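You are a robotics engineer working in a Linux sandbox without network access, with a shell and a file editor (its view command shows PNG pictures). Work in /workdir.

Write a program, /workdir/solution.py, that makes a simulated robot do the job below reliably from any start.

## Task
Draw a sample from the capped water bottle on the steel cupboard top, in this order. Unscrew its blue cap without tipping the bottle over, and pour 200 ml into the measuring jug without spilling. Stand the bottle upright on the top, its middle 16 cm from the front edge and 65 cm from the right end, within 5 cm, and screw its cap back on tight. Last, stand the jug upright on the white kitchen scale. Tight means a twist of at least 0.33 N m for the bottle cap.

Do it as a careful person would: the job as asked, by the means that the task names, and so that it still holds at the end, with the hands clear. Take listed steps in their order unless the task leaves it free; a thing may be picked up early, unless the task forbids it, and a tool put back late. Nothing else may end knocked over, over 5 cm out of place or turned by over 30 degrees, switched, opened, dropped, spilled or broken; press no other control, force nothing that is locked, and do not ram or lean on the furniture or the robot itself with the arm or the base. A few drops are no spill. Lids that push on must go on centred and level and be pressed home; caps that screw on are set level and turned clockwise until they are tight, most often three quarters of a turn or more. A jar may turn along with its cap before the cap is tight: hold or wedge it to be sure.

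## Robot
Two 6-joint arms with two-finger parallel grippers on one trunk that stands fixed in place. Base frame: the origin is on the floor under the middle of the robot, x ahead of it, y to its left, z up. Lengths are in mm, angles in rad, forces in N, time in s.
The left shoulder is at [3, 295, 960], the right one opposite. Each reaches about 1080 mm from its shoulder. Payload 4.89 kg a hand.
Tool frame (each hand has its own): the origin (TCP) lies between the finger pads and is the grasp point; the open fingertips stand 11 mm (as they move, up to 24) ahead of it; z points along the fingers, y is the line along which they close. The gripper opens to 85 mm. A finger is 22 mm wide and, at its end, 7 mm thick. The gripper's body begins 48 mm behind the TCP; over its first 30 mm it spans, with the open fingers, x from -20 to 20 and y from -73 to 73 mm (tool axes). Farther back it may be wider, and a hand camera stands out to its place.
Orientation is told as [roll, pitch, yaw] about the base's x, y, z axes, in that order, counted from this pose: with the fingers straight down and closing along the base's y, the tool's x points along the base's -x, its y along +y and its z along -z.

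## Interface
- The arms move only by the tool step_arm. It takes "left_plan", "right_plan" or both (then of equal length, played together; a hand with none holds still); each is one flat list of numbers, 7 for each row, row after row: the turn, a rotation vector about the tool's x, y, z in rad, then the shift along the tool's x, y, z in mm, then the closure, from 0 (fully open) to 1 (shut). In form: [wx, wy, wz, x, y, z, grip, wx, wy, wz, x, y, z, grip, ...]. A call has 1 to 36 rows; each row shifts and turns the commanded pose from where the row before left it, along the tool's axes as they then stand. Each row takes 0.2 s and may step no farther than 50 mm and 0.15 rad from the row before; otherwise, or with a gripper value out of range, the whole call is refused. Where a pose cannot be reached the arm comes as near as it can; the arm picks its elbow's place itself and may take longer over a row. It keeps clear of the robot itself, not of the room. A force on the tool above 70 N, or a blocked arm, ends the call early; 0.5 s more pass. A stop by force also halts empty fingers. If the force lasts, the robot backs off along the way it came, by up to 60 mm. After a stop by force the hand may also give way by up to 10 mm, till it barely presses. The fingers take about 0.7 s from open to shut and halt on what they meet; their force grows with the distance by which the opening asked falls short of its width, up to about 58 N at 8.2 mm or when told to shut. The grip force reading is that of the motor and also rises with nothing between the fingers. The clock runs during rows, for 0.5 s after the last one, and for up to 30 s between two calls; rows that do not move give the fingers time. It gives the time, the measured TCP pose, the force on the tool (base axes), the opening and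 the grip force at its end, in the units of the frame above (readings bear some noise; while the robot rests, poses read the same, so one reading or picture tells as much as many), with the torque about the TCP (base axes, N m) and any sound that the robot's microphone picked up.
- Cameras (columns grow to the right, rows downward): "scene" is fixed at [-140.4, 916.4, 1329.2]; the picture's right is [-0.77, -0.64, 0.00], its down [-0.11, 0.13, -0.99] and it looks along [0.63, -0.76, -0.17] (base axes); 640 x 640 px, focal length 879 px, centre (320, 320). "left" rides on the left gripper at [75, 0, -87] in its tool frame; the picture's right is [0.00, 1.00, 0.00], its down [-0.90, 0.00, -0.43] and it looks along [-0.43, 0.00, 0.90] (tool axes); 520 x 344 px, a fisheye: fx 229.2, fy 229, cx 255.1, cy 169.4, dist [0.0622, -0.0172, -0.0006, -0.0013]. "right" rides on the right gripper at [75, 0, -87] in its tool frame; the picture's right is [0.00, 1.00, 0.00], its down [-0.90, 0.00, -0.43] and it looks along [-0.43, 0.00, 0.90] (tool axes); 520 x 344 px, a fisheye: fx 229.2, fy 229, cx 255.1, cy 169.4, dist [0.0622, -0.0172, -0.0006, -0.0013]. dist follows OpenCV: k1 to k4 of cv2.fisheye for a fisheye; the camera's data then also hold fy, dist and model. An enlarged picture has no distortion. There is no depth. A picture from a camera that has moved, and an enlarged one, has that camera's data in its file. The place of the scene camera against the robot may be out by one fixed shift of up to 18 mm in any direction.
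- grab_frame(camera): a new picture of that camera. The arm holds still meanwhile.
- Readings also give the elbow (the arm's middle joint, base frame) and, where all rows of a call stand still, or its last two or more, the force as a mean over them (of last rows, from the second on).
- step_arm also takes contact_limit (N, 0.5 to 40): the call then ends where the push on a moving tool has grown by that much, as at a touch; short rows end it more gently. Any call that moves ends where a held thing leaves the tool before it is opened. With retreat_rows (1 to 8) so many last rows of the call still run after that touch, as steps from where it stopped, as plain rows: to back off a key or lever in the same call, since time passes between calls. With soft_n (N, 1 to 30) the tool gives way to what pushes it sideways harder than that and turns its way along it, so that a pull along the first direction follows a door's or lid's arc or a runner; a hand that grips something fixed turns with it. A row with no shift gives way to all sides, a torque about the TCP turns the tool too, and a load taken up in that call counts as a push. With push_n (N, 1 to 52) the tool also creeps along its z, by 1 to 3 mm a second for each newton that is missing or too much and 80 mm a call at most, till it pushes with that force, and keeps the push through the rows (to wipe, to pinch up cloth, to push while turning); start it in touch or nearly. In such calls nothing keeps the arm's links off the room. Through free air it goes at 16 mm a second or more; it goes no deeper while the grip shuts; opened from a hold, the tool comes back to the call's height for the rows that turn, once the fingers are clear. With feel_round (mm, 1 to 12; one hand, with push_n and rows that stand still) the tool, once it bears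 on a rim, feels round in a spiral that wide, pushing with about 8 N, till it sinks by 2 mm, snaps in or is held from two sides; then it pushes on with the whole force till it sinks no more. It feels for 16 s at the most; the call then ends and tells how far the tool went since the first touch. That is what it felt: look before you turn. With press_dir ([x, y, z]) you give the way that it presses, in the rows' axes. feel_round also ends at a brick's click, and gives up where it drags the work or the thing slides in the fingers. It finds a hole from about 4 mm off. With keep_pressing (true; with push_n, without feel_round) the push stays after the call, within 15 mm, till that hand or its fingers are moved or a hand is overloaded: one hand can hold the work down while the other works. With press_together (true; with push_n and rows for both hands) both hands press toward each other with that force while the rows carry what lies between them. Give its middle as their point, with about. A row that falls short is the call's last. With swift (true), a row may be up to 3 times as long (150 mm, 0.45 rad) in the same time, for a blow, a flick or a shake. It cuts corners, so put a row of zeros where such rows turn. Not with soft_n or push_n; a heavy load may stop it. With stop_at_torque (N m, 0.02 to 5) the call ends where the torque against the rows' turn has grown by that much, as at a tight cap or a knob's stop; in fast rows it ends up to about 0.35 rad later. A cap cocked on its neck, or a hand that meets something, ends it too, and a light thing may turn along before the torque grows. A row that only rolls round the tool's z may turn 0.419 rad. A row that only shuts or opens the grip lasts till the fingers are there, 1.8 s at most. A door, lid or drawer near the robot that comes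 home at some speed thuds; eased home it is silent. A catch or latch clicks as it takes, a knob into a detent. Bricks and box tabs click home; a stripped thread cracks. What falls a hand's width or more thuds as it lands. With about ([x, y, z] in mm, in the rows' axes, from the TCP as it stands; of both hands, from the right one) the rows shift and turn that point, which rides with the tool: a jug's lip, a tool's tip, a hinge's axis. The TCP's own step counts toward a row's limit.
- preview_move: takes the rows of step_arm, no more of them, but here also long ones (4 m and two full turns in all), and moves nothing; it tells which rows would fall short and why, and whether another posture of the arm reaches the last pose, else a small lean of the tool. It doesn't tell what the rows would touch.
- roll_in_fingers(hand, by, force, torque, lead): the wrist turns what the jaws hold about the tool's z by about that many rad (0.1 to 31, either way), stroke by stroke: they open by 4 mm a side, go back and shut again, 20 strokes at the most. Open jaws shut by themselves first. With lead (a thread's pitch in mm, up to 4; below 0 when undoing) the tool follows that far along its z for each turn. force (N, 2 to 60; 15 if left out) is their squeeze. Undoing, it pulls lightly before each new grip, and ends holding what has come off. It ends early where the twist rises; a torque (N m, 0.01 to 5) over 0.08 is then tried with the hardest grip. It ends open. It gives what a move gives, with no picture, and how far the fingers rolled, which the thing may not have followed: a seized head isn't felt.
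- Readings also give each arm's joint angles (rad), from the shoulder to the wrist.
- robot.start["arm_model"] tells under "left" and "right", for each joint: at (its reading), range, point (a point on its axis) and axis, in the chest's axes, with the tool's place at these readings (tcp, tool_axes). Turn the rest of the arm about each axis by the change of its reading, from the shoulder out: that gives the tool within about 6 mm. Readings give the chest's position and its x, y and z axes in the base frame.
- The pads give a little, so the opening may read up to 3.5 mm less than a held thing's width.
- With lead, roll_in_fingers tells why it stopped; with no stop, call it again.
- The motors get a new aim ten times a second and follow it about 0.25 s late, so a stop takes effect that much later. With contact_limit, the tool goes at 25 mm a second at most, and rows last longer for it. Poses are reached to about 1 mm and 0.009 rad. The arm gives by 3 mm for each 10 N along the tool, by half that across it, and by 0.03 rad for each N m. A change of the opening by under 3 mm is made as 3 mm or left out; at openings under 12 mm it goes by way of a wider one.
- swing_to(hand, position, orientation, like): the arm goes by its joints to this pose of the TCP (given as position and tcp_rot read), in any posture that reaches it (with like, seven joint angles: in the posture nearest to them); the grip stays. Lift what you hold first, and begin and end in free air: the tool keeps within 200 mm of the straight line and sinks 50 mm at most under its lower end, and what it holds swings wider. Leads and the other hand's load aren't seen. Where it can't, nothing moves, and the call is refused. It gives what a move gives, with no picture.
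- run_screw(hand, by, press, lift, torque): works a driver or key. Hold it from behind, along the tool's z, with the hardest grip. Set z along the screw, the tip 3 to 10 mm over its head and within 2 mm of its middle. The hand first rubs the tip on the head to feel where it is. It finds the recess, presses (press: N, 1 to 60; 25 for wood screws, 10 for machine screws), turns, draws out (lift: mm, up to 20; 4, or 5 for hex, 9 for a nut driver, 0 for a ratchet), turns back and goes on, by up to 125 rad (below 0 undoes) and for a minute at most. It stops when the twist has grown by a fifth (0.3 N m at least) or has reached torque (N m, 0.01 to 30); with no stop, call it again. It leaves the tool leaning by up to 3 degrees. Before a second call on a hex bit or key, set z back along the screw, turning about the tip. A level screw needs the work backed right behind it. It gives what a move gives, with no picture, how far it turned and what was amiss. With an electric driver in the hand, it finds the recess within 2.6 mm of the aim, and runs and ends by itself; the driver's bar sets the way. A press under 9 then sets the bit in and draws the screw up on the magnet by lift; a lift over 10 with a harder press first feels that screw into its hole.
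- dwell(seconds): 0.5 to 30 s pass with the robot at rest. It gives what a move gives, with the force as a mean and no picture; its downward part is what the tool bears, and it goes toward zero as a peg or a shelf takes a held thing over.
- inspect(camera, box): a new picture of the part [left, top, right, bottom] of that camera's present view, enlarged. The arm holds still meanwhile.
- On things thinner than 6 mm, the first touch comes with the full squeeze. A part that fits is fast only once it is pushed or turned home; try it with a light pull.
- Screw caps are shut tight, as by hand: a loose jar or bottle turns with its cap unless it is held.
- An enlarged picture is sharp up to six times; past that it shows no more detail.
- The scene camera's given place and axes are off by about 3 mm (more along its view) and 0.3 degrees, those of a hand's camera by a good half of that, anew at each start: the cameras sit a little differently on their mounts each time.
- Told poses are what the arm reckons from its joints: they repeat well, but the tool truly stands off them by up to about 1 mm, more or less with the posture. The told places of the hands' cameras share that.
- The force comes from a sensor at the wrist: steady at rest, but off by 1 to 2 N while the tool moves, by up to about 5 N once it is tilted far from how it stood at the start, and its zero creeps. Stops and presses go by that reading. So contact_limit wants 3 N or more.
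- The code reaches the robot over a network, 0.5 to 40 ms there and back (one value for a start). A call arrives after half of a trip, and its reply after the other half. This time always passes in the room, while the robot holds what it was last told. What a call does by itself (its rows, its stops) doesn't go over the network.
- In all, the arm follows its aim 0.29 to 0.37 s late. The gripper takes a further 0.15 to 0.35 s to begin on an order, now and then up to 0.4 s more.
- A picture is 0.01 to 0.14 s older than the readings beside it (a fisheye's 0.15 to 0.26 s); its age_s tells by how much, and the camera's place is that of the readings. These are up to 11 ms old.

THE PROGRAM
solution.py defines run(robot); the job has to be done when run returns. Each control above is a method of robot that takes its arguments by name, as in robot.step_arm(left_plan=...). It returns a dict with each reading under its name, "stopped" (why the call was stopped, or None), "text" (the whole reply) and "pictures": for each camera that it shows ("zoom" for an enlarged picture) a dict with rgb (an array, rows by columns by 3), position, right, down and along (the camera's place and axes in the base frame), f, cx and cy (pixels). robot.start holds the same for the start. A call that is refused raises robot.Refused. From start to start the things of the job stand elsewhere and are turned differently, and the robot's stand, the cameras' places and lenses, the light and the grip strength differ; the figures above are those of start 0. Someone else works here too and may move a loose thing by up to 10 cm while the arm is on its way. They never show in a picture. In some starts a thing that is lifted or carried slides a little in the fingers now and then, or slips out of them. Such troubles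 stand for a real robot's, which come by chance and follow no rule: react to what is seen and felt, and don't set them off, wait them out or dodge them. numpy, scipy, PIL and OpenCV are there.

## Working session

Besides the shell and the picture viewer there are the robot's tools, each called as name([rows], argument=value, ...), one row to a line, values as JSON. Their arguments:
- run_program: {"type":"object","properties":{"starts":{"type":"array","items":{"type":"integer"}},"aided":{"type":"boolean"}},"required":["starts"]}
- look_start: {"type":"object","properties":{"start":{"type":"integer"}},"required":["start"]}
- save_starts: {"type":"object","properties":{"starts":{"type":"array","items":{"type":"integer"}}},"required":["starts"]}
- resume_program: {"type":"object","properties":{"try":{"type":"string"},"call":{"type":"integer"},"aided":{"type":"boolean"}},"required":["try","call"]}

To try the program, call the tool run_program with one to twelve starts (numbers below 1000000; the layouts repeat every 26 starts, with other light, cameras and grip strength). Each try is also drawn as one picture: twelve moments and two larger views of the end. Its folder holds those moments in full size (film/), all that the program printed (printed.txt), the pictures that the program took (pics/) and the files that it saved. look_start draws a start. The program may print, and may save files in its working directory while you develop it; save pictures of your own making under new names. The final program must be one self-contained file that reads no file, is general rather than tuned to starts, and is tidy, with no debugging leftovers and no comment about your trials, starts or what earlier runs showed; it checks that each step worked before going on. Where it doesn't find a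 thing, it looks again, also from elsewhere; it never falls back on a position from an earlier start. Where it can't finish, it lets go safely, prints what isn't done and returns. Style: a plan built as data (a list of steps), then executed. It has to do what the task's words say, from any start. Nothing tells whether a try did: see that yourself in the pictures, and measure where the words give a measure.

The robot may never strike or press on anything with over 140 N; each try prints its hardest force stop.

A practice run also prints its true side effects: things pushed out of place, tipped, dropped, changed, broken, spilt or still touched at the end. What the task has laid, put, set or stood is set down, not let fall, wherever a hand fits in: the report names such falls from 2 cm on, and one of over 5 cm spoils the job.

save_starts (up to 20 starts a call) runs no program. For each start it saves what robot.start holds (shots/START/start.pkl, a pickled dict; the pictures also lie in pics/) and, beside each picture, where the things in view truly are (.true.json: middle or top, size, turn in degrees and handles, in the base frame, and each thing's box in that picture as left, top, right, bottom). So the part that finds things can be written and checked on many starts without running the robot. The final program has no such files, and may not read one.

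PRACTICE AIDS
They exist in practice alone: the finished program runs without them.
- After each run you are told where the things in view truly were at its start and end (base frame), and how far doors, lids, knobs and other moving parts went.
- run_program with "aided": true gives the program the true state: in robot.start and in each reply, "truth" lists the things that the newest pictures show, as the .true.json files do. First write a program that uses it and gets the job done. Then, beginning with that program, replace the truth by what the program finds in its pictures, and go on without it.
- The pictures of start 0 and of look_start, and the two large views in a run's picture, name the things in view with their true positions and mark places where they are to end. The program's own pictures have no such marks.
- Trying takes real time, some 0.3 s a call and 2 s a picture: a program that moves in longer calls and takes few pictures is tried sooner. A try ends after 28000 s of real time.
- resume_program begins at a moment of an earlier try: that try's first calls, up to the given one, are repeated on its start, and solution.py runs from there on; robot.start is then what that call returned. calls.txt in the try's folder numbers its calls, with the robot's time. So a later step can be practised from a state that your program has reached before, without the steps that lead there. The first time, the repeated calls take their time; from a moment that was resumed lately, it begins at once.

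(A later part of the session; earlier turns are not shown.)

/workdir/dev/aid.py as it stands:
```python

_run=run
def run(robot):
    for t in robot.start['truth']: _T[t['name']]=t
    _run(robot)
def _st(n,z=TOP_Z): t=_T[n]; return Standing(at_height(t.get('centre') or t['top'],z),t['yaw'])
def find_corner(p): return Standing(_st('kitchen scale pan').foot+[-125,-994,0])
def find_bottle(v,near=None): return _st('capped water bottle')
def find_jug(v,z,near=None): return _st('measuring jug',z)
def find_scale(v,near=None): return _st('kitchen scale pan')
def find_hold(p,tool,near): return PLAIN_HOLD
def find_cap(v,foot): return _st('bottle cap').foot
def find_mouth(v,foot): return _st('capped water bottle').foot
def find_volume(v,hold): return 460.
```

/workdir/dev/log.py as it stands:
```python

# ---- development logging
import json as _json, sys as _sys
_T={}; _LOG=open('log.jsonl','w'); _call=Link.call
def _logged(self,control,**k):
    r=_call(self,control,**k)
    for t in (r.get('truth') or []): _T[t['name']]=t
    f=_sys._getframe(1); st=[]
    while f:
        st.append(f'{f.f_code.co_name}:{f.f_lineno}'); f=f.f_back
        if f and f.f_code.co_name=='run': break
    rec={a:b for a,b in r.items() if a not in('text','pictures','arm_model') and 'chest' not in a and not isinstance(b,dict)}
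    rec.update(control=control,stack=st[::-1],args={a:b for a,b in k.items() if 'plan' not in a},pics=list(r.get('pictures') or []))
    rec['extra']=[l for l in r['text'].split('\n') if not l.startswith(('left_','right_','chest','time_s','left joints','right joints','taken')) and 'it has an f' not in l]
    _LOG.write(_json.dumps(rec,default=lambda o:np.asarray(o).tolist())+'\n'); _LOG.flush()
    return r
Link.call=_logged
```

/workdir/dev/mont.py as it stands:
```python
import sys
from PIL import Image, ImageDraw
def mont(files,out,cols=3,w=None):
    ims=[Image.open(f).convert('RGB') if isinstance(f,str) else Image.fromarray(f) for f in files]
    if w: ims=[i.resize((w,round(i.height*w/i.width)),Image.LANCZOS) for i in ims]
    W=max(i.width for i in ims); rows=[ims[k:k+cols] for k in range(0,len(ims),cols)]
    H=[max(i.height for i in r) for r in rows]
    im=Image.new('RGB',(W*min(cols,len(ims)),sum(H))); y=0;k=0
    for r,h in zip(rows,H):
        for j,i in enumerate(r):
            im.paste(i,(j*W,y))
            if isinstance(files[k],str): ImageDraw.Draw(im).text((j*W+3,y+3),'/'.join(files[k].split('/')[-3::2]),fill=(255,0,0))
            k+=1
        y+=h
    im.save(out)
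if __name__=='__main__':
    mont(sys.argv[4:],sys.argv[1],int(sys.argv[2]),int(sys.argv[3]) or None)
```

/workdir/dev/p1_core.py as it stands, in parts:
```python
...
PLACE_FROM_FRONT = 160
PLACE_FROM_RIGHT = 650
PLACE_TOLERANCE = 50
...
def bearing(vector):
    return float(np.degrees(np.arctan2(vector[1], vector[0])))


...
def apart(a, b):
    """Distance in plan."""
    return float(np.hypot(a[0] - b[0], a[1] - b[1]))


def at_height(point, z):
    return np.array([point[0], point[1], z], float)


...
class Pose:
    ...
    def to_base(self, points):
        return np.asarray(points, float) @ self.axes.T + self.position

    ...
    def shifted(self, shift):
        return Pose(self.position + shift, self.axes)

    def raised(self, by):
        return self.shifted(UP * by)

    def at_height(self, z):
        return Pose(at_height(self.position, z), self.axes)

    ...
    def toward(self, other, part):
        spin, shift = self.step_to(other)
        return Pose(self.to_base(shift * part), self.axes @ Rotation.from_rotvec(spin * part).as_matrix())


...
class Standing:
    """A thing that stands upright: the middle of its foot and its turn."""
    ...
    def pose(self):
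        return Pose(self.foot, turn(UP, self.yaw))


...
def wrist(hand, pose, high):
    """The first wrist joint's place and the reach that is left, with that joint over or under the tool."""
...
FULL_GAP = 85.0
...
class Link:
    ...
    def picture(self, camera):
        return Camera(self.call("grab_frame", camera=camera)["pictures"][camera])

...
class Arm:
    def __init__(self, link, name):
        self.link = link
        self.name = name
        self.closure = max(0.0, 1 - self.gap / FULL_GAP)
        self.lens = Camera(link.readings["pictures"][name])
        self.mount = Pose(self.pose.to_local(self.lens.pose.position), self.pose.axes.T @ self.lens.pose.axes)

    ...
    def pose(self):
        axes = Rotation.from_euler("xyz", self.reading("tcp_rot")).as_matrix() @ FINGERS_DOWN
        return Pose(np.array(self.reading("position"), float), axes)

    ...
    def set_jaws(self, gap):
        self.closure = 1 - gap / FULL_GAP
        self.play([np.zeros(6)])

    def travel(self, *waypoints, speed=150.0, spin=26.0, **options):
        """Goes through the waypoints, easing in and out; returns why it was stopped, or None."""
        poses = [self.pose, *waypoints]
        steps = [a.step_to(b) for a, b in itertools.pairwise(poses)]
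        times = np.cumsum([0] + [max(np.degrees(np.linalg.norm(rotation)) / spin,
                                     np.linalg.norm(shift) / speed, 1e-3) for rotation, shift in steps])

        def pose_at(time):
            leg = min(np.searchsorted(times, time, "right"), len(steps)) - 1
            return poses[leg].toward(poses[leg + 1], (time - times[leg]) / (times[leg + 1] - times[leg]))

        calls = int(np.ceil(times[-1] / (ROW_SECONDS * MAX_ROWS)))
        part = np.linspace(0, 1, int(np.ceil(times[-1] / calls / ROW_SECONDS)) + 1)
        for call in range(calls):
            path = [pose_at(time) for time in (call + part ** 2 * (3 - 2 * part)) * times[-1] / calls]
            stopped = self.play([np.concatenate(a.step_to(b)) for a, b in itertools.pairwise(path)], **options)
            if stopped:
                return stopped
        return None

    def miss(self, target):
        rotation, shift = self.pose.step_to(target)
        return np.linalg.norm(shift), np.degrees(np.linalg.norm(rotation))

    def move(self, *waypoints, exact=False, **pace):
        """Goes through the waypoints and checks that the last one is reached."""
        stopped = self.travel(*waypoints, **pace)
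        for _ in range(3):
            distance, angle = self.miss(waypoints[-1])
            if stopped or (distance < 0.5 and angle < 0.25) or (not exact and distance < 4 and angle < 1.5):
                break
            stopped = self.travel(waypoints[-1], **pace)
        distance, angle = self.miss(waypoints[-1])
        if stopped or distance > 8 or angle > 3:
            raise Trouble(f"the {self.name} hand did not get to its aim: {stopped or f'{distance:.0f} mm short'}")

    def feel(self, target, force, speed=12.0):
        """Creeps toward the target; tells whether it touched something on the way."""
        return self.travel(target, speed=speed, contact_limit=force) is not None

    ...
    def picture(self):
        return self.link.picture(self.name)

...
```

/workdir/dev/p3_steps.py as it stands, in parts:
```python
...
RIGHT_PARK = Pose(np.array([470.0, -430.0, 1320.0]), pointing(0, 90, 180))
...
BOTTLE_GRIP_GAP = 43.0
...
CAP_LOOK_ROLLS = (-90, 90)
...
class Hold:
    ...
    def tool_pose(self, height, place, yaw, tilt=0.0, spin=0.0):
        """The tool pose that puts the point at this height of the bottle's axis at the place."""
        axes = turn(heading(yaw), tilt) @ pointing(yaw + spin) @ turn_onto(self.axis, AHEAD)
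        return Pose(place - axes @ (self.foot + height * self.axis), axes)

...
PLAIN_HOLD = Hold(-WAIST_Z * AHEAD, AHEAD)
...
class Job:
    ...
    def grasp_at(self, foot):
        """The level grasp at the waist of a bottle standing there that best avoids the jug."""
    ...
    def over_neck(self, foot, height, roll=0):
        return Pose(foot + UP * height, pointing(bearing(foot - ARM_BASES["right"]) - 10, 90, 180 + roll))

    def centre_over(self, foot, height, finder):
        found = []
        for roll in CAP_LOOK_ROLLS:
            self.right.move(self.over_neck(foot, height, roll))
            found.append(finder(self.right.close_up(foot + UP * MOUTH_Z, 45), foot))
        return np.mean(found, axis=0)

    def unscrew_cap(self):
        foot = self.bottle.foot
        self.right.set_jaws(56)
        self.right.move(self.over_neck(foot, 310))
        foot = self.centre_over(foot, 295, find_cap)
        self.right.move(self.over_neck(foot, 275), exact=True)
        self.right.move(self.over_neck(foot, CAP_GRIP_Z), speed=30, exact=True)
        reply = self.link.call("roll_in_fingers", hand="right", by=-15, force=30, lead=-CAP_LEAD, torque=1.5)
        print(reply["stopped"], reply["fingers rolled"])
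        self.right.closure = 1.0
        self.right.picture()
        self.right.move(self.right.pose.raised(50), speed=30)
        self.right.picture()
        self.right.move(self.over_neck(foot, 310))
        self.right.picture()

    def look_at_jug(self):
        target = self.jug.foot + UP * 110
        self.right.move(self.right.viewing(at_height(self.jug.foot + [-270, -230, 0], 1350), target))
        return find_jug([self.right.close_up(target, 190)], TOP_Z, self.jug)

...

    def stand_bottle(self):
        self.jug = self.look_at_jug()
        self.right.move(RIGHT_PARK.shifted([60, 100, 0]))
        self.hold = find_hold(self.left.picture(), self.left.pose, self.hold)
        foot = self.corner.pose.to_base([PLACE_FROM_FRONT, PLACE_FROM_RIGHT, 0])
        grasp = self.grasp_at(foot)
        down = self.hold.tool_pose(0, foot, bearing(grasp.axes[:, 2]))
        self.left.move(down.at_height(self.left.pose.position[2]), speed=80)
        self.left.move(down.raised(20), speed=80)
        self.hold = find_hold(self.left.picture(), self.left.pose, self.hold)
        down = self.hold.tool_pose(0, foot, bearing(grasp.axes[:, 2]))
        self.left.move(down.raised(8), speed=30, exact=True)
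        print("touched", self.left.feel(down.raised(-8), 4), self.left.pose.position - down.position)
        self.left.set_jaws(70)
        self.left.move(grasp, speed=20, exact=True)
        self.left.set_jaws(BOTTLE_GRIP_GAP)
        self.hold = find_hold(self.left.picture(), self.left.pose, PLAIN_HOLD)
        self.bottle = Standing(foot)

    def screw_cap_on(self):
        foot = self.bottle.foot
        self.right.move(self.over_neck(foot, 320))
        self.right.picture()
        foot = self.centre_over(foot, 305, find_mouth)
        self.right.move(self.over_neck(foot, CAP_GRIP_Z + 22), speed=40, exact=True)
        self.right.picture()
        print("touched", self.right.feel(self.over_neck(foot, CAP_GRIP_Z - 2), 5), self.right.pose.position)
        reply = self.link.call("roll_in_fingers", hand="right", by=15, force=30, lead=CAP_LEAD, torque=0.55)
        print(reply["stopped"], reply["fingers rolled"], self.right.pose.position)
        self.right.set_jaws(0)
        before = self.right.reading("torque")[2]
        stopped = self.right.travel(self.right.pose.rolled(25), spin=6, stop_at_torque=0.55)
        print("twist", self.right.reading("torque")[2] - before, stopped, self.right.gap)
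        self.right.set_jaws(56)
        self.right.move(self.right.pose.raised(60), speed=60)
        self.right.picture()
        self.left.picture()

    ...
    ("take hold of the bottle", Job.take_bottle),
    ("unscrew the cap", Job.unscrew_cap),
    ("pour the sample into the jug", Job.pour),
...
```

```bash
cd /workdir/dev; cat > lg.py <<'EOF'
import json,sys,glob,numpy as np
def recs(run):
    d=glob.glob(f'/workdir/runs/{int(run):03d}_*')[0]; return d,[json.loads(l) for l in open(d+'/log.jsonl')]
if __name__=='__main__':
    d,R=recs(sys.argv[1]); a=int(sys.argv[2]); b=int(sys.argv[3]) if len(sys.argv)>3 else None; h=sys.argv[4] if len(sys.argv)>4 else 'right'
    for i,r in list(enumerate(R,1))[a:b]:
        print(i,r.get('time_s'),r['control'],[s for s in r['stack'] if s.split(':')[0] not in('play','travel','call','<listcomp>')][-2:],r.get(h+'_position'),r.get(h+'_tcp_rot'),'F',r.get(h+'_force'),'gap',r.get(h+'_finger_gap'),r.get(h+'_joint angles') if len(sys.argv)>5 else '',r['extra'])
EOF
python3 lg.py 9 40 60 right q
```

```text
41 60.7 step_arm ['unscrew_cap:547', 'move:378'] [753.1, -81.1, 1139.2] [0.004, 0.009, 0.288] F [-0.4, 0.2, -0.2] gap 56.4 [0.279, 0.733, 0.0, 0.564, 1.288, 1.567, -0.009] []
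42 100.9 roll_in_fingers ['unscrew_cap:548'] [752.7, -81.4, 1148.9] [-0.009, -0.014, 2.902] F [-0.1, 0.4, -0.5] gap 31.3 [0.276, 0.74, 0.0, 0.525, 1.258, 1.557, -2.627] ['fingers rolled: -8.901', 'strokes: 4', 'stopped: it has come off its thread and is still held']
43 None grab_frame ['picture:400', 'picture:305'] None None F None gap None None []
44 103.4 step_arm ['unscrew_cap:552', 'move:373'] [752.0, -82.2, 1199.1] [-0.009, -0.014, 2.902] F [-0.1, -0.1, -0.6] gap 31.3 [0.276, 0.909, 0.0, 0.061, 0.963, 1.557, -2.627] []
45 None grab_frame ['picture:400', 'picture:305'] None None F None gap None None []
46 108.0 step_arm ['unscrew_cap:554', 'move:373'] [751.1, -81.8, 1206.3] [-0.002, -0.012, 0.945] F [-0.2, 0.3, -0.3] gap 31.3 [0.278, 0.883, 0.0, 0.098, 0.993, 1.566, -0.665] ['right hand out of reach, approached as far as the arm can: row 20 (row 20: joint 3 at its end (1 is at the shoulder); short by 3.0 mm and 0.052 rad)']
47 109.6 step_arm ['unscrew_cap:554', 'move:378'] [750.2, -81.7, 1207.0] [-0.002, -0.012, 0.549] F [-0.3, 0.0, 0.1] gap 31.3 [0.281, 0.878, 0.0, 0.108, 0.998, 1.571, -0.269] ['right hand out of reach, approached as far as the arm can: row 5 (row 5: joint 3 at its end (1 is at the shoulder); short by 3.0 mm and 0.07 rad)']
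48 110.7 step_arm ['unscrew_cap:554', 'move:378'] [750.5, -81.7, 1207.1] [-0.003, -0.012, 0.419] F [-0.3, 0.2, -0.7] gap 31.3 [0.281, 0.89, 0.0, 0.084, 0.986, 1.573, -0.138] ['right hand out of reach, approached as far as the arm can: row 2 (row 2: joint 3 at its end (1 is at the shoulder); short by 3.0 mm and 0.07 rad)']
49 111.7 step_arm ['unscrew_cap:554', 'move:378'] [750.4, -82.3, 1207.2] [0.003, -0.01, 0.346] F [-0.7, 0.6, -0.2] gap 31.3 [0.278, 0.892, 0.0, 0.077, 0.979, 1.566, -0.066] ['right hand out of reach, approached as far as the arm can: row 2 (row 2: joint 3 at its end (1 is at the shoulder); short by 4.0 mm and 0.07 rad)']
```

```bash
cd /workdir/dev; python3 lg.py 9 18 25 left | cut -c1-170; python3 lg.py 9 30 41 right | cut -c1-170; P=../runs/009_start0/pics; ls $P | grep png | tr '\n' ' ';  python3 mont.py /tmp/a.png 5 384 $(ls $P/*.png | tail -n +4)
```

```text
19 25.8 step_arm ['take_bottle:524', 'move:378'] [752.7, -81.8, 1039.0] [-1.051, 1.566, 1.564] F [-1.2, 1.6, 3.6] gap 85.2  []
20 26.6 step_arm ['take_bottle:524', 'move:378'] [751.7, -81.0, 1037.4] [1.873, 1.562, -1.794] F [-1.1, 2.1, 3.9] gap 85.2  []
21 27.5 step_arm ['take_bottle:524', 'move:378'] [752.2, -80.4, 1037.6] [-0.976, 1.566, 1.649] F [-0.6, 1.6, 3.7] gap 85.2  []
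22 29.0 dwell ['take_bottle:525', 'load:397'] [752.2, -80.5, 1037.6] [-0.944, 1.566, 1.681] F [-0.9, 1.8, 3.6] gap 85.2  []
23 30.4 step_arm ['take_bottle:526', 'set_jaws:345'] [751.8, -80.6, 1037.7] [-0.627, 1.569, 1.998] F [-1.7, 2.0, 4.2] gap 51.1  []
24 None grab_frame ['picture:400', 'picture:305'] None None F None gap None  []
25 32.3 step_arm ['unscrew_cap:543', 'set_jaws:345'] [751.8, -80.3, 1037.9] [-1.883, 1.567, 0.74] F [-2.0, 2.3, 4.4] gap 48.4  []
31 None inspect ['close_up:403', 'enlarged:315'] None None F None gap None  []
32 49.7 step_arm ['centre_over:537', 'move:373'] [752.5, -81.3, 1195.0] [-0.005, -0.002, -1.29] F [0.2, 0.6, -0.4] gap 56.4  []
33 None inspect ['close_up:403', 'enlarged:315'] None None F None gap None  []
34 53.9 step_arm ['unscrew_cap:546', 'move:373'] [752.3, -81.3, 1175.7] [-0.003, 0.0, 0.278] F [-0.4, 0.6, -0.4] gap 56.4  []
35 54.7 step_arm ['unscrew_cap:546', 'move:378'] [753.6, -81.2, 1174.6] [0.0, -0.007, 0.286] F [-0.2, 0.2, 0.2] gap 56.4  []
36 55.6 step_arm ['unscrew_cap:546', 'move:378'] [752.9, -80.2, 1175.0] [-0.003, 0.0, 0.277] F [-0.7, 0.4, 0.1] gap 56.4  []
37 56.4 step_arm ['unscrew_cap:546', 'move:378'] [752.5, -81.9, 1174.8] [0.005, 0.003, 0.277] F [-0.5, -0.1, 0.0] gap 56.4  []
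38 58.2 step_arm ['unscrew_cap:547', 'move:373'] [753.2, -81.2, 1139.8] [-0.003, 0.002, 0.286] F [-0.4, -0.1, 0.0] gap 56.4  []
39 59.0 step_arm ['unscrew_cap:547', 'move:378'] [753.7, -80.4, 1138.5] [0.0, -0.004, 0.277] F [-0.7, -0.2, -0.1] gap 56.4  []
40 59.9 step_arm ['unscrew_cap:547', 'move:378'] [752.9, -81.1, 1139.2] [0.0, -0.004, 0.277] F [-0.2, 0.6, -0.4] gap 56.4  []
41 60.7 step_arm ['unscrew_cap:547', 'move:378'] [753.1, -81.1, 1139.2] [0.004, 0.009, 0.288] F [-0.4, 0.2, -0.2] gap 56.4  []
000_left.png 000_right.png 000_scene.png 002_right.png 007_zoom.png 010_zoom.png 011_right.png 013_zoom.png 018_left.png 021_left.png 029_left.png 038_zoom.png 041_zoom.png 054_right.png 056_right.png 
```

View /tmp/a.png

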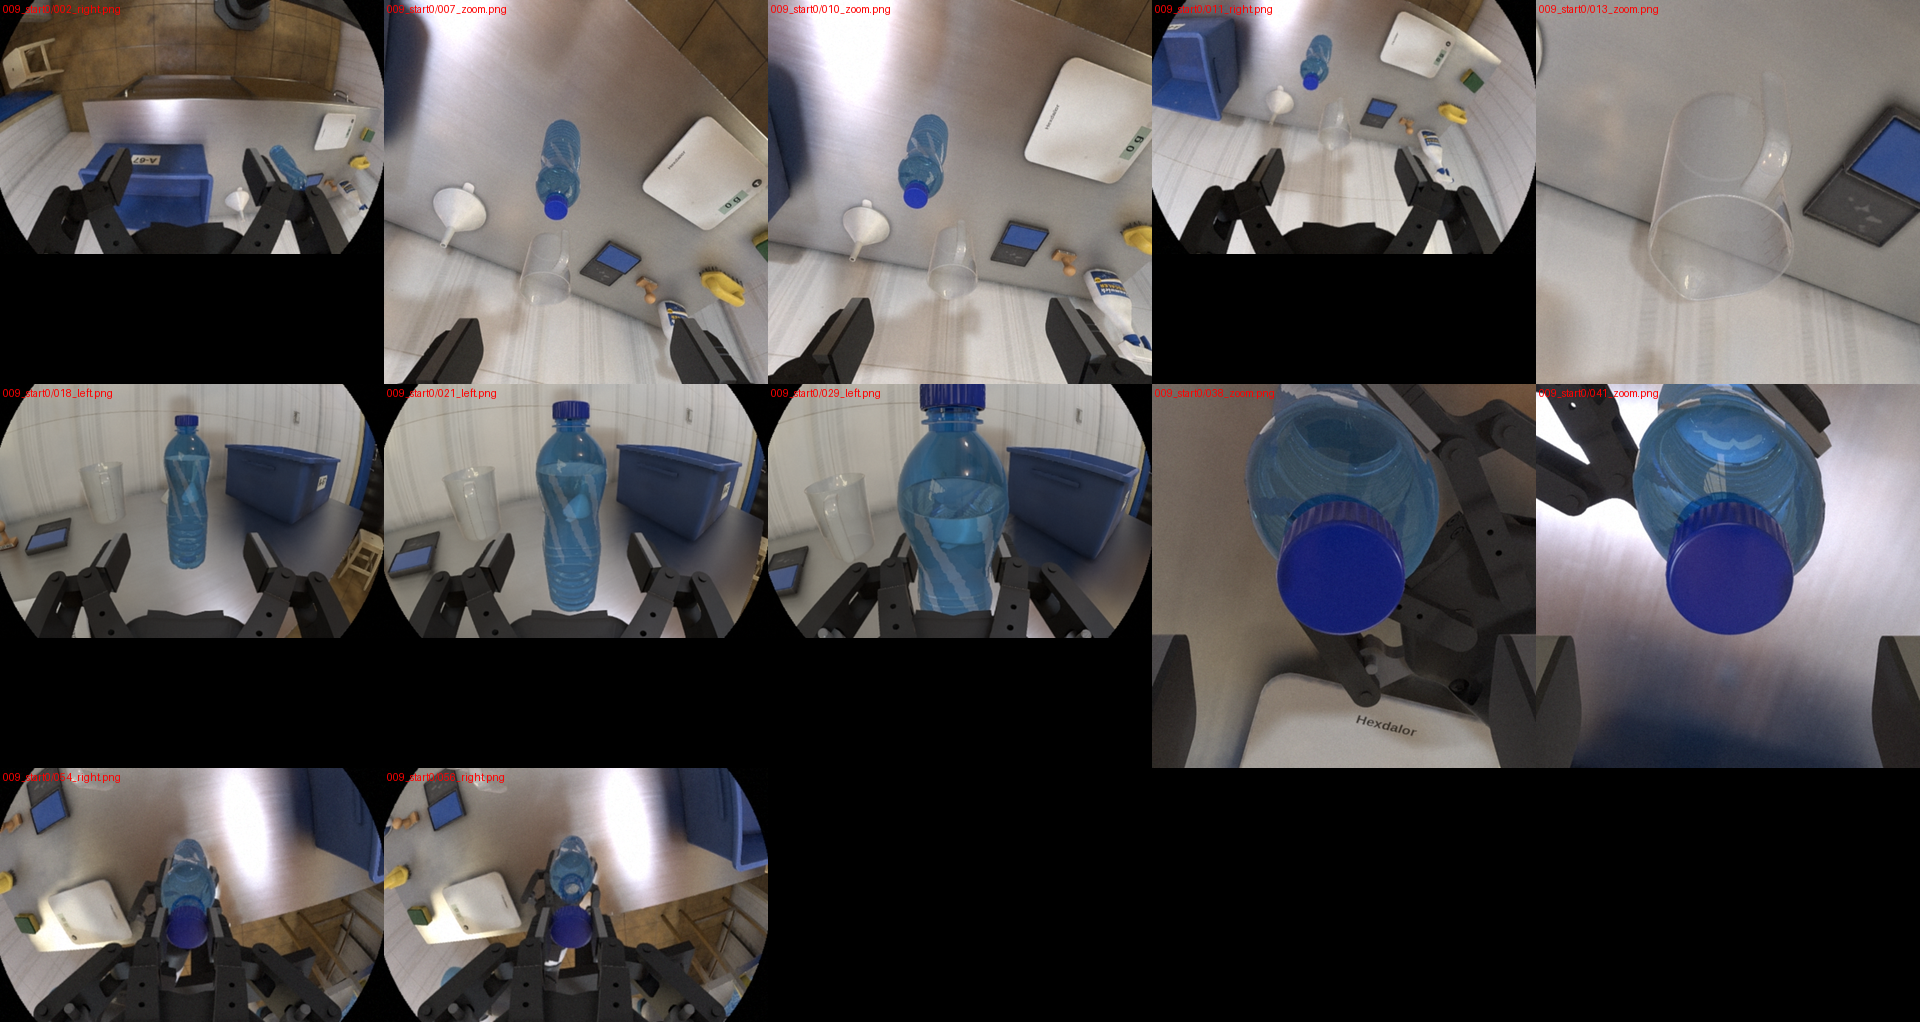

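```bash
cd /workdir/dev; python3 - <<'EOF'
s=open('p1_core.py').read()
s=s.replace('''        self.closure = max(0.0, 1 - self.gap / FULL_GAP)
''','''        self.closure = max(0.0, 1 - self.gap / FULL_GAP)
        self.aim = self.pose
''')
s=s.replace('''        poses = [self.pose, *waypoints]
''','''        distance, angle = self.miss(self.aim)
        poses = [self.aim.toward(self.pose, 0.3 if distance < 2.5 and angle < 1 else 1.0), *waypoints]
''')
s=s.replace('''            if stopped:
                return stopped
        return None
''','''            if stopped:
                self.aim = self.pose
                return stopped
        self.aim = waypoints[-1]
        return None
''')
s=s.replace("(distance < 0.5 and angle < 0.25) or (not exact and distance < 4 and angle < 1.5)","(distance < 1.0 and angle < 0.4) or (not exact and distance < 4 and angle < 1.5)")
open('p1_core.py','w').write(s)
s=open('p3_steps.py').read()
a=s.index('    def stand_bottle(self):'); b=s.index('    def screw_cap_on')
s=s[:a]+'''    def set_bottle_down(self, foot):
        grasp = self.grasp_at(foot)
        yaw = bearing(grasp.axes[:, 2])
        down = self.hold.tool_pose(0, foot, yaw)
        self.left.move(down.at_height(self.left.pose.position[2]), speed=80)
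        self.left.move(down.raised(15), speed=80)
        self.hold = find_hold(self.left.picture(), self.left.pose, self.hold)
        down = self.hold.tool_pose(0, foot, yaw)
        self.left.move(down.raised(7), speed=30, exact=True)
        print("touched", self.left.feel(down.raised(-8), 4), self.left.pose.position - down.position)
        self.left.set_jaws(70)
        self.left.move(grasp, speed=20, exact=True)
        self.left.set_jaws(BOTTLE_GRIP_GAP)
        self.hold = find_hold(self.left.picture(), self.left.pose, PLAIN_HOLD)
        self.bottle = Standing(foot)

    @property
    def place(self):
        return self.corner.pose.to_base([PLACE_FROM_FRONT, PLACE_FROM_RIGHT, 0])

    def cap_slack(self, foot):
        return wrist("right", self.over_neck(foot, 310), False)[1]

    def bring_bottle_into_reach(self):
        if self.cap_slack(self.bottle.foot) > 3:
            return
        spots = [self.corner.pose.to_base([x, y, 0]) for x in range(100, 220, 20) for y in range(700, 800, 20)]
        spots = [spot for spot in spots if self.cap_slack(spot) > 15 and apart(spot, self.place) > PLACE_TOLERANCE + 20]
        self.left.move(self.left.pose.raised(15), speed=25)
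        self.hold = find_hold(self.left.picture(), self.left.pose, self.hold)
        self.set_bottle_down(min(spots, key=lambda spot: apart(spot, self.bottle.foot)))

    def stand_bottle(self):
        self.jug = self.look_at_jug()
        self.right.move(RIGHT_PARK.shifted([60, 100, 0]))
        self.hold = find_hold(self.left.picture(), self.left.pose, self.hold)
        self.set_bottle_down(self.place)

'''+s[b:]
s=s.replace('''    ("unscrew the cap", Job.unscrew_cap),''','''    ("bring the cap into the right hand's reach", Job.bring_bottle_into_reach),
    ("unscrew the cap", Job.unscrew_cap),''')
s=s.replace("self.right.move(self.over_neck(foot, 320))","self.right.move(self.over_neck(foot, 310))")
s=s.replace('''        self.right.move(self.over_neck(foot, 310))
        foot = self.centre_over(foot, 295, find_cap)''','''        self.right.move(self.over_neck(foot, 305, CAP_LOOK_ROLLS[0]))
        foot = self.centre_over(foot, 295, find_cap)''')
s=s.replace("self.right.move(self.right.pose.raised(60), speed=60)","self.right.move(self.right.pose.raised(55), speed=60)")
open('p3_steps.py','w').write(s)
EOF
cat p1_core.py p3_steps.py log.py aid.py > ../solution.py
```

```text
(no output)
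```

run_program(starts=[0], aided=true)

```text
start 0: the program ran to its end; ended at 255 s after 130 calls; force stops 0; side effects: sealed is still touched; sealed/cap is still touched; picture: runs/010_start0/film.png
truly, at the start (base frame, mm): capped water bottle middle [752.0, -81.0, 1017.0], turned -71.0 degrees; measuring jug middle [996.0, 27.0, 972.0], turned -178.0 degrees; packing cupboard top top [842.0, -100.0, 900.0], turned -90.0 degrees; kitchen scale pan top [665.0, 194.0, 918.0], turned 180.0 degrees; bottle cap middle [752.0, -81.0, 1130.0], turned -71.0 degrees
truly, at the end (base frame, mm): capped water bottle middle [701.0, -152.0, 1017.0], turned -65.0 degrees; measuring jug middle [996.0, 27.0, 972.0], turned -178.0 degrees; packing cupboard top top [842.0, -100.0, 900.0], turned -90.0 degrees; kitchen scale pan top [665.0, 194.0, 918.0], turned 180.0 degrees; bottle cap middle [698.0, -142.0, 1197.0], turned 115.0 degrees; funnel middle [1008.0, -200.0, 962.0], turned -180.0 degrees; kitchen scale middle [665.0, 212.0, 909.0], turned 180.0 degrees; delivery crate middle [848.0, -560.0, 990.0], turned -90.0 degrees
truly, parts that move: kitchen scale tare button slides from 0 (shut) to 2 (open) mm: -0 at the start, -0 to -0 on the way, -0 at the end
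== find the things on the top 0.0
== take hold of the bottle 16.9
== bring the cap into the right hand's reach 30.5
touched True [ 0.   0.3 -0.2]
== unscrew the cap 40.8
it has come off its thread and is still held -8.901
== pour the sample into the jug 109.6
weight 5.859999999999999
weight 5.1
way -10 0 0 [np.float64(30.32717475549464), np.float64(36.030794923349845)]
flow [0.7, 0.54, 0.5, 0.43, 0.39, 0.4] 81.80670352962925 81.90908871520952
flow [-0.52, -0.65, -0.84, -0.91, -0.85, -0.81] 84.61419672577027 84.58522270064991
flow [-0.58, -0.68, -0.69, -0.65, -0.64, -0.64] 85.87470387505807 85.68444532289195
weight 3.3699999999999997
== stand the bottle on its place 220.7
touched True [-0.2 -0.8  2. ]
== screw the cap on tight 240.1
Could not screw the cap on tight: the right hand did not get to its aim: 8 mm short
Not done: screw the cap on tight; let go of the bottle; take hold of the jug; stand the jug on the scale
```

```bash
cd /workdir/dev; ls -la; cat p1_core.py
```

```text
total 100
drwxr-xr-x 2 agent agent  4096 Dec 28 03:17 .
drwxr-xr-x 7 agent agent  4096 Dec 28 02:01 ..
-rw-r--r-- 1 agent agent   652 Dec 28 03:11 aid.py
-rw-r--r-- 1 agent agent  2902 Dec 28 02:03 base.py
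-rw-r--r-- 1 agent agent  1377 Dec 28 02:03 cam.py
-rw-r--r-- 1 agent agent  1421 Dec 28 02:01 e1.py
-rw-r--r-- 1 agent agent  1217 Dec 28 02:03 e2.py
-rw-r--r-- 1 agent agent  1611 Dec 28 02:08 e3.py
-rw-r--r-- 1 agent agent  2024 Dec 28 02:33 e4.py
-rw-r--r-- 1 agent agent  2179 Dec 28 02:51 e5.py
-rw-r--r-- 1 agent agent  2091 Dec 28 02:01 kin.py
-rw-r--r-- 1 agent agent   660 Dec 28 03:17 lg.py
-rw-r--r-- 1 agent agent   940 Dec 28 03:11 log.py
-rw-r--r-- 1 agent agent   829 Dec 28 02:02 mont.py
-rw-r--r-- 1 agent agent 15871 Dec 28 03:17 p1_core.py
-rw-r--r-- 1 agent agent 17006 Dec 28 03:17 p3_steps.py
-rw-r--r-- 1 agent agent  1492 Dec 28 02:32 reach.py
-rw-r--r-- 1 agent agent   597 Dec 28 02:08 vol.py
"""Draws a 200 ml sample from a capped water bottle into a measuring jug.

The left hand holds and pours the bottle and carries the jug; the right hand
works the cap and does most of the looking. Lengths are in mm, volumes in ml,
angles in degrees unless a name or a comment says otherwise.
"""
import itertools
import warnings
from dataclasses import dataclass

import cv2
import numpy as np
from scipy import ndimage, optimize
from scipy.spatial.transform import Rotation

# ---------------------------------------------------------------- the task

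SAMPLE_ML = 200
PLACE_FROM_FRONT = 160
PLACE_FROM_RIGHT = 650
PLACE_TOLERANCE = 50
TIGHT_NM = 0.33

# ------------------------------------------------------ shapes of the things

TOP_Z = 900.0
TOP_DEPTH = 600.0
BOTTLE_PROFILE = np.array([  # height, outer radius
    (0, 22), (5, 28), (12, 31), (105, 31), (120, 28.3), (138, 25.1), (155, 26.5),
    (170, 29.5), (182, 31.3), (192, 30), (202, 25.5), (210, 18.5), (215, 12.5), (234, 12.5)])
BOTTLE_WALL = 0.5
WAIST_Z = 138.0
MOUTH_Z = 234.0
MOUTH_RADIUS = 11.0
CAP_TOP_Z = 237.0
CAP_RADIUS = 15.4
CAP_HEIGHT = 14.0
CAP_LEAD = 3.0
JUG_HEIGHT = 145.0
JUG_RIM_RADIUS = 57.0
JUG_FOOT_RADIUS = 51.0
SCALE_HEIGHT = 18.0

# ------------------------------------------------------------------ geometry

UP = np.array([0.0, 0.0, 1.0])
AHEAD = np.array([1.0, 0.0, 0.0])
FINGERS_DOWN = np.diag([-1.0, 1.0, -1.0])


class Trouble(Exception):
    """A step could not be done, or its check failed."""


def unit(vector):
    return vector / np.linalg.norm(vector, axis=-1, keepdims=True)


def heading(angle):
    """Level unit vectors at these angles from the base's x."""
    angle = np.radians(angle)
    return np.stack([np.cos(angle), np.sin(angle), np.zeros_like(angle)], -1)


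def bearing(vector):
    return float(np.degrees(np.arctan2(vector[1], vector[0])))


def wrapped(angle):
    return (angle + 180) % 360 - 180


def apart(a, b):
    """Distance in plan."""
    return float(np.hypot(a[0] - b[0], a[1] - b[1]))


def at_height(point, z):
    return np.array([point[0], point[1], z], float)


def turn(axis, angle):
    return Rotation.from_rotvec(np.asarray(axis, float) * np.radians(angle)).as_matrix()


def turn_onto(a, b):
    """The least rotation that takes direction a to direction b."""
    return Rotation.align_vectors([b], [a])[0].as_matrix()


def lean(axis):
    """The angle of a unit vector from the vertical."""
    return float(np.degrees(np.arccos(np.clip(axis[2], -1, 1))))


def pointing(yaw, dip=0.0, roll=0.0):
    """Tool axes with the fingers along yaw, dipped under the horizon; at roll 0 the camera is on top."""
    level = heading(yaw)
    axes = np.column_stack([UP, np.cross(level, UP), level])
    return axes @ turn([0, -1, 0], dip) @ turn(UP, roll)


@dataclass(frozen=True)
class Pose:
    position: np.ndarray
    axes: np.ndarray

    def to_base(self, points):
        return np.asarray(points, float) @ self.axes.T + self.position

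    def to_local(self, points):
        return (np.asarray(points, float) - self.position) @ self.axes

    def shifted(self, shift):
        return Pose(self.position + shift, self.axes)

    def raised(self, by):
        return self.shifted(UP * by)

    def at_height(self, z):
        return Pose(at_height(self.position, z), self.axes)

    def backed(self, by):
        return self.shifted(-by * self.axes[:, 2])

    def rolled(self, by):
        return Pose(self.position, self.axes @ turn(UP, by))

    def step_to(self, other):
        """The rotation vector (rad) and the shift that lead to the other pose, in this pose's axes."""
        return Rotation.from_matrix(self.axes.T @ other.axes).as_rotvec(), self.to_local(other.position)

    def toward(self, other, part):
        spin, shift = self.step_to(other)
        return Pose(self.to_base(shift * part), self.axes @ Rotation.from_rotvec(spin * part).as_matrix())


@dataclass(frozen=True)
class Standing:
    """A thing that stands upright: the middle of its foot and its turn."""
    foot: np.ndarray
    yaw: float = 0.0

    @property
    def pose(self):
        return Pose(self.foot, turn(UP, self.yaw))


# ------------------------------------------------------- reach and clearance

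ARM_BASES = {"left": np.array([60.0, 420.0, 960.0]), "right": np.array([60.0, -420.0, 960.0])}
ARM_LENGTH = 817.0
WRIST_BEHIND_TCP = 242.0
WRIST_LINK = 100.0
WRIST_OFFSET = 134.0


def wrist(hand, pose, high):
    """The first wrist joint's place and the reach that is left, with that joint over or under the tool."""
    base = ARM_BASES[hand]
    centre = pose.backed(WRIST_BEHIND_TCP).position
    skew = np.degrees(np.arcsin(min(1.0, WRIST_OFFSET / apart(centre, base))))
    outward = heading(bearing(centre - base) + (skew if hand == "left" else -skew))
    link = unit(np.cross(np.cross(UP, outward), pose.axes[:, 2]))
    joint = centre + WRIST_LINK * (-link if high else link)
    return joint, ARM_LENGTH - np.hypot((joint - base) @ outward, joint[2] - base[2])


def hand_balls(hand, pose, high, gap, fingers=True):
    """Balls (x, y, z, radius) that cover a hand and its wrist."""
    balls = [(0, 0, -72, 30), (0, 0, -105, 42), (0, 0, -145, 42), (0, 0, -185, 42),
             (0, 0, -WRIST_BEHIND_TCP, 60), (82, 0, -101, 26), (-50, 0, -125, 30)]
    if fingers:
        for side in (-1, 1):
            balls += [(0, side * (gap / 2 + 4), z, 12) for z in (12, -5)]
            balls += [(0, side * (gap / 2 + 14), -32, 20), (0, side * max(gap / 2 + 12, 44), -65, 23)]
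    balls = np.array(balls, float)
    balls[:, :3] = pose.to_base(balls[:, :3])
    return np.vstack([balls, [*wrist(hand, pose, high)[0], 62]])


def bottle_radius(height):
    return np.interp(height, *BOTTLE_PROFILE.T)


def bottle_balls(foot, axis):
    heights = np.r_[16:190:16, 222]
    return np.column_stack([foot + heights[:, None] * axis, np.maximum(bottle_radius(heights), 17) + 1])


def bottle_posts(bottle):
    """Upright cylinders (x, y, radius, top) that cover the standing bottle."""
    x, y, z = bottle.foot
    return [(x, y, 32, z + 212), (x, y, 17, z + CAP_TOP_Z)]


def jug_posts(jug):
    """Upright cylinders that cover the jug's body, spout and handle."""
    top = jug.foot[2] + JUG_HEIGHT + 3
    parts = ((0, JUG_RIM_RADIUS + 2), (-60, 16), (66, 14), (80, 14))
    return [(*(jug.foot + out * heading(jug.yaw))[:2], radius, top) for out, radius in parts]


def clearance(balls, posts):
    """The least distance between any ball and any post."""
    posts = np.array(posts, float)
    aside = np.linalg.norm(balls[:, None, :2] - posts[:, :2], axis=-1) - posts[:, 2]
    above = balls[:, None, 2] - posts[:, 3]
    outside = np.hypot(np.maximum(aside, 0), np.maximum(above, 0))
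    inside = np.minimum(np.maximum(aside, above), 0)
    return float((outside + inside - balls[:, None, 3]).min())


# ------------------------------------------------------ water in the bottle

SLICE = 0.5
SLICE_HEIGHTS = np.arange(1 + SLICE / 2, MOUTH_Z, SLICE)
SLICE_RADII = bottle_radius(SLICE_HEIGHTS) - BOTTLE_WALL


def volume_under(level, tilt):
    """The water in the tilted bottle when its surface lies so far above the middle of the foot."""
    tilt = np.radians(max(tilt, 0.01))
    dry = np.clip((SLICE_HEIGHTS * np.cos(tilt) - level) / np.sin(tilt) / SLICE_RADII, -1, 1)
    areas = SLICE_RADII ** 2 * (np.arccos(dry) - dry * np.sqrt(1 - dry ** 2))
    return areas.sum() * SLICE / 1000


def level_of(volume, tilt):
    levels = np.arange(-40.0, 245.0, 1.5)
    return np.interp(volume, [volume_under(level, tilt) for level in levels], levels)


def volume_kept(tilt):
    """What the bottle keeps at this tilt once the flow has ended."""
    lip = MOUTH_Z * np.cos(np.radians(tilt)) - MOUTH_RADIUS * np.sin(np.radians(tilt))
    return volume_under(lip, tilt)


def tilt_keeping(volume):
    tilts = np.arange(100.0, 20.0, -0.25)
    return float(np.interp(volume, [volume_kept(tilt) for tilt in tilts], tilts))


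# ------------------------------------------------------------------ the robot

ROW_SECONDS = 0.2
MAX_ROWS = 36
FULL_GAP = 85.0


class Camera:
    """A picture with the geometry of the camera that took it."""

    def __init__(self, picture):
        self.data = picture
        self.rgb = np.asarray(picture["rgb"], np.float32)
        axes = np.column_stack([picture["right"], picture["down"], picture["along"]])
        self.pose = Pose(np.asarray(picture["position"], float), axes)
        self.focal = np.array([picture["f"], picture.get("fy", picture["f"])])
        self.centre = np.array([picture["cx"], picture["cy"]])
        self.fisheye = picture.get("dist")

    def pixels_of_local(self, local):
        if self.fisheye is None:
            scale = 1 / np.maximum(local[..., 2], 1e-3)
        else:
            radius = np.hypot(local[..., 0], local[..., 1]) + 1e-9
            angle = np.arctan2(radius, local[..., 2])
            scale = angle * np.polyval([*self.fisheye[::-1], 1], angle ** 2) / radius
        return self.centre + self.focal * local[..., :2] * scale[..., None]

    def pixels(self, points):
        return self.pixels_of_local(self.pose.to_local(points))

    def sees(self, points, margin=2):
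        pixels = self.pixels(points)
        return ((pixels >= margin) & (pixels <= np.array(self.rgb.shape[1::-1]) - margin)).all(-1)

    def sample(self, image, points):
        """The values of an image of this camera where these points of the room fall."""
        pixels = np.clip(self.pixels(points) - 0.5, -9, 9999).astype(np.float32)
        flat = pixels.reshape(-1, 2)
        grid = np.pad(flat, ((0, -len(flat) % 1024), (0, 0))).reshape(-1, 1024, 2)
        values = cv2.remap(image, grid, None, cv2.INTER_LINEAR, borderMode=cv2.BORDER_REPLICATE)
        return values.reshape(-1, *image.shape[2:])[:len(flat)].reshape(pixels.shape[:-1] + image.shape[2:])


class Link:
    """Passes calls to the robot and keeps its newest readings."""

    def __init__(self, robot):
        self.robot = robot
        self.readings = dict(robot.start)

    def call(self, control, **arguments):
        try:
            reply = getattr(self.robot, control)(**arguments)
        except self.robot.Refused as refusal:
            raise Trouble(f"{control} was refused: {refusal}") from None
        self.readings.update(reply)
        return reply

    def picture(self, camera):
        return Camera(self.call("grab_frame", camera=camera)["pictures"][camera])

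    def enlarged(self, camera, lens, local_target, radius):
        """An enlarged picture of a ball whose middle is given in the camera's axes."""
        middle = lens.pixels_of_local(local_target)
        half = max(lens.focal[0] * np.arctan2(radius, np.linalg.norm(local_target)), 30)
        size = np.array(lens.rgb.shape[1::-1])
        half = min(half, size.min() / 2)
        middle = np.clip(middle, half, size - half)
        box = [int(value) for value in (*(middle - half), *(middle + half))]
        return Camera(self.call("inspect", camera=camera, box=box)["pictures"]["zoom"])


class Arm:
    def __init__(self, link, name):
        self.link = link
        self.name = name
        self.closure = max(0.0, 1 - self.gap / FULL_GAP)
        self.aim = self.pose
        self.lens = Camera(link.readings["pictures"][name])
        self.mount = Pose(self.pose.to_local(self.lens.pose.position), self.pose.axes.T @ self.lens.pose.axes)

    def reading(self, name):
        return self.link.readings[f"{self.name}_{name}"]

    @property
    def pose(self):
        axes = Rotation.from_euler("xyz", self.reading("tcp_rot")).as_matrix() @ FINGERS_DOWN
        return Pose(np.array(self.reading("position"), float), axes)

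    @property
    def gap(self):
        return self.reading("finger_gap")

    def play(self, rows, **options):
        """Runs rows of turn and shift; returns why they were stopped, or None."""
        plan = [float(value) for row in rows for value in (*row, self.closure)]
        return self.link.call("step_arm", **{f"{self.name}_plan": plan}, **options)["stopped"]

    def set_jaws(self, gap):
        self.closure = 1 - gap / FULL_GAP
        self.play([np.zeros(6)])

    def travel(self, *waypoints, speed=150.0, spin=26.0, **options):
        """Goes through the waypoints, easing in and out; returns why it was stopped, or None."""
        distance, angle = self.miss(self.aim)
        poses = [self.aim.toward(self.pose, 0.3 if distance < 2.5 and angle < 1 else 1.0), *waypoints]
        steps = [a.step_to(b) for a, b in itertools.pairwise(poses)]
        times = np.cumsum([0] + [max(np.degrees(np.linalg.norm(rotation)) / spin,
                                     np.linalg.norm(shift) / speed, 1e-3) for rotation, shift in steps])

        def pose_at(time):
            leg = min(np.searchsorted(times, time, "right"), len(steps)) - 1
            return poses[leg].toward(poses[leg + 1], (time - times[leg]) / (times[leg + 1] - times[leg]))

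        calls = int(np.ceil(times[-1] / (ROW_SECONDS * MAX_ROWS)))
        part = np.linspace(0, 1, int(np.ceil(times[-1] / calls / ROW_SECONDS)) + 1)
        for call in range(calls):
            path = [pose_at(time) for time in (call + part ** 2 * (3 - 2 * part)) * times[-1] / calls]
            stopped = self.play([np.concatenate(a.step_to(b)) for a, b in itertools.pairwise(path)], **options)
            if stopped:
                self.aim = self.pose
                return stopped
        self.aim = waypoints[-1]
        return None

    def miss(self, target):
        rotation, shift = self.pose.step_to(target)
        return np.linalg.norm(shift), np.degrees(np.linalg.norm(rotation))

    def move(self, *waypoints, exact=False, **pace):
        """Goes through the waypoints and checks that the last one is reached."""
        stopped = self.travel(*waypoints, **pace)
        for _ in range(3):
            distance, angle = self.miss(waypoints[-1])
            if stopped or (distance < 1.0 and angle < 0.4) or (not exact and distance < 4 and angle < 1.5):
                break
            stopped = self.travel(waypoints[-1], **pace)
        distance, angle = self.miss(waypoints[-1])
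        if stopped or distance > 8 or angle > 3:
            raise Trouble(f"the {self.name} hand did not get to its aim: {stopped or f'{distance:.0f} mm short'}")

    def feel(self, target, force, speed=12.0):
        """Creeps toward the target; tells whether it touched something on the way."""
        return self.travel(target, speed=speed, contact_limit=force) is not None

    def swing(self, target, joints):
        with warnings.catch_warnings():
            warnings.simplefilter("ignore")
            angles = Rotation.from_matrix(target.axes @ FINGERS_DOWN).as_euler("xyz")
        self.link.call("swing_to", hand=self.name, position=target.position.tolist(),
                       orientation=angles.tolist(), like=list(joints))
        self.move(target)

    def load(self, seconds=1.0):
        """The downward force on the hand, as a mean at rest."""
        return -self.link.call("dwell", seconds=seconds)[f"{self.name}_mean force"][2]

    def picture(self):
        return self.link.picture(self.name)

    def close_up(self, target, radius):
        return self.link.enlarged(self.name, self.lens, self.mount.to_local(self.pose.to_local(target)), radius)

    def viewing(self, eye, target):
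        """The pose within reach that puts the camera nearest to eye, with the target in view above the fingers."""
        eye = np.array(eye, float)
        while True:
            sight = target - eye
            axes = pointing(bearing(sight), lean(unit(sight)) - 90 + 11, 180)
            pose = Pose(eye - axes @ self.mount.position, axes)
            if wrist(self.name, pose, False)[1] > 20:
                return pose
            eye += 10 * unit(at_height(ARM_BASES[self.name], 1250) - eye)
```

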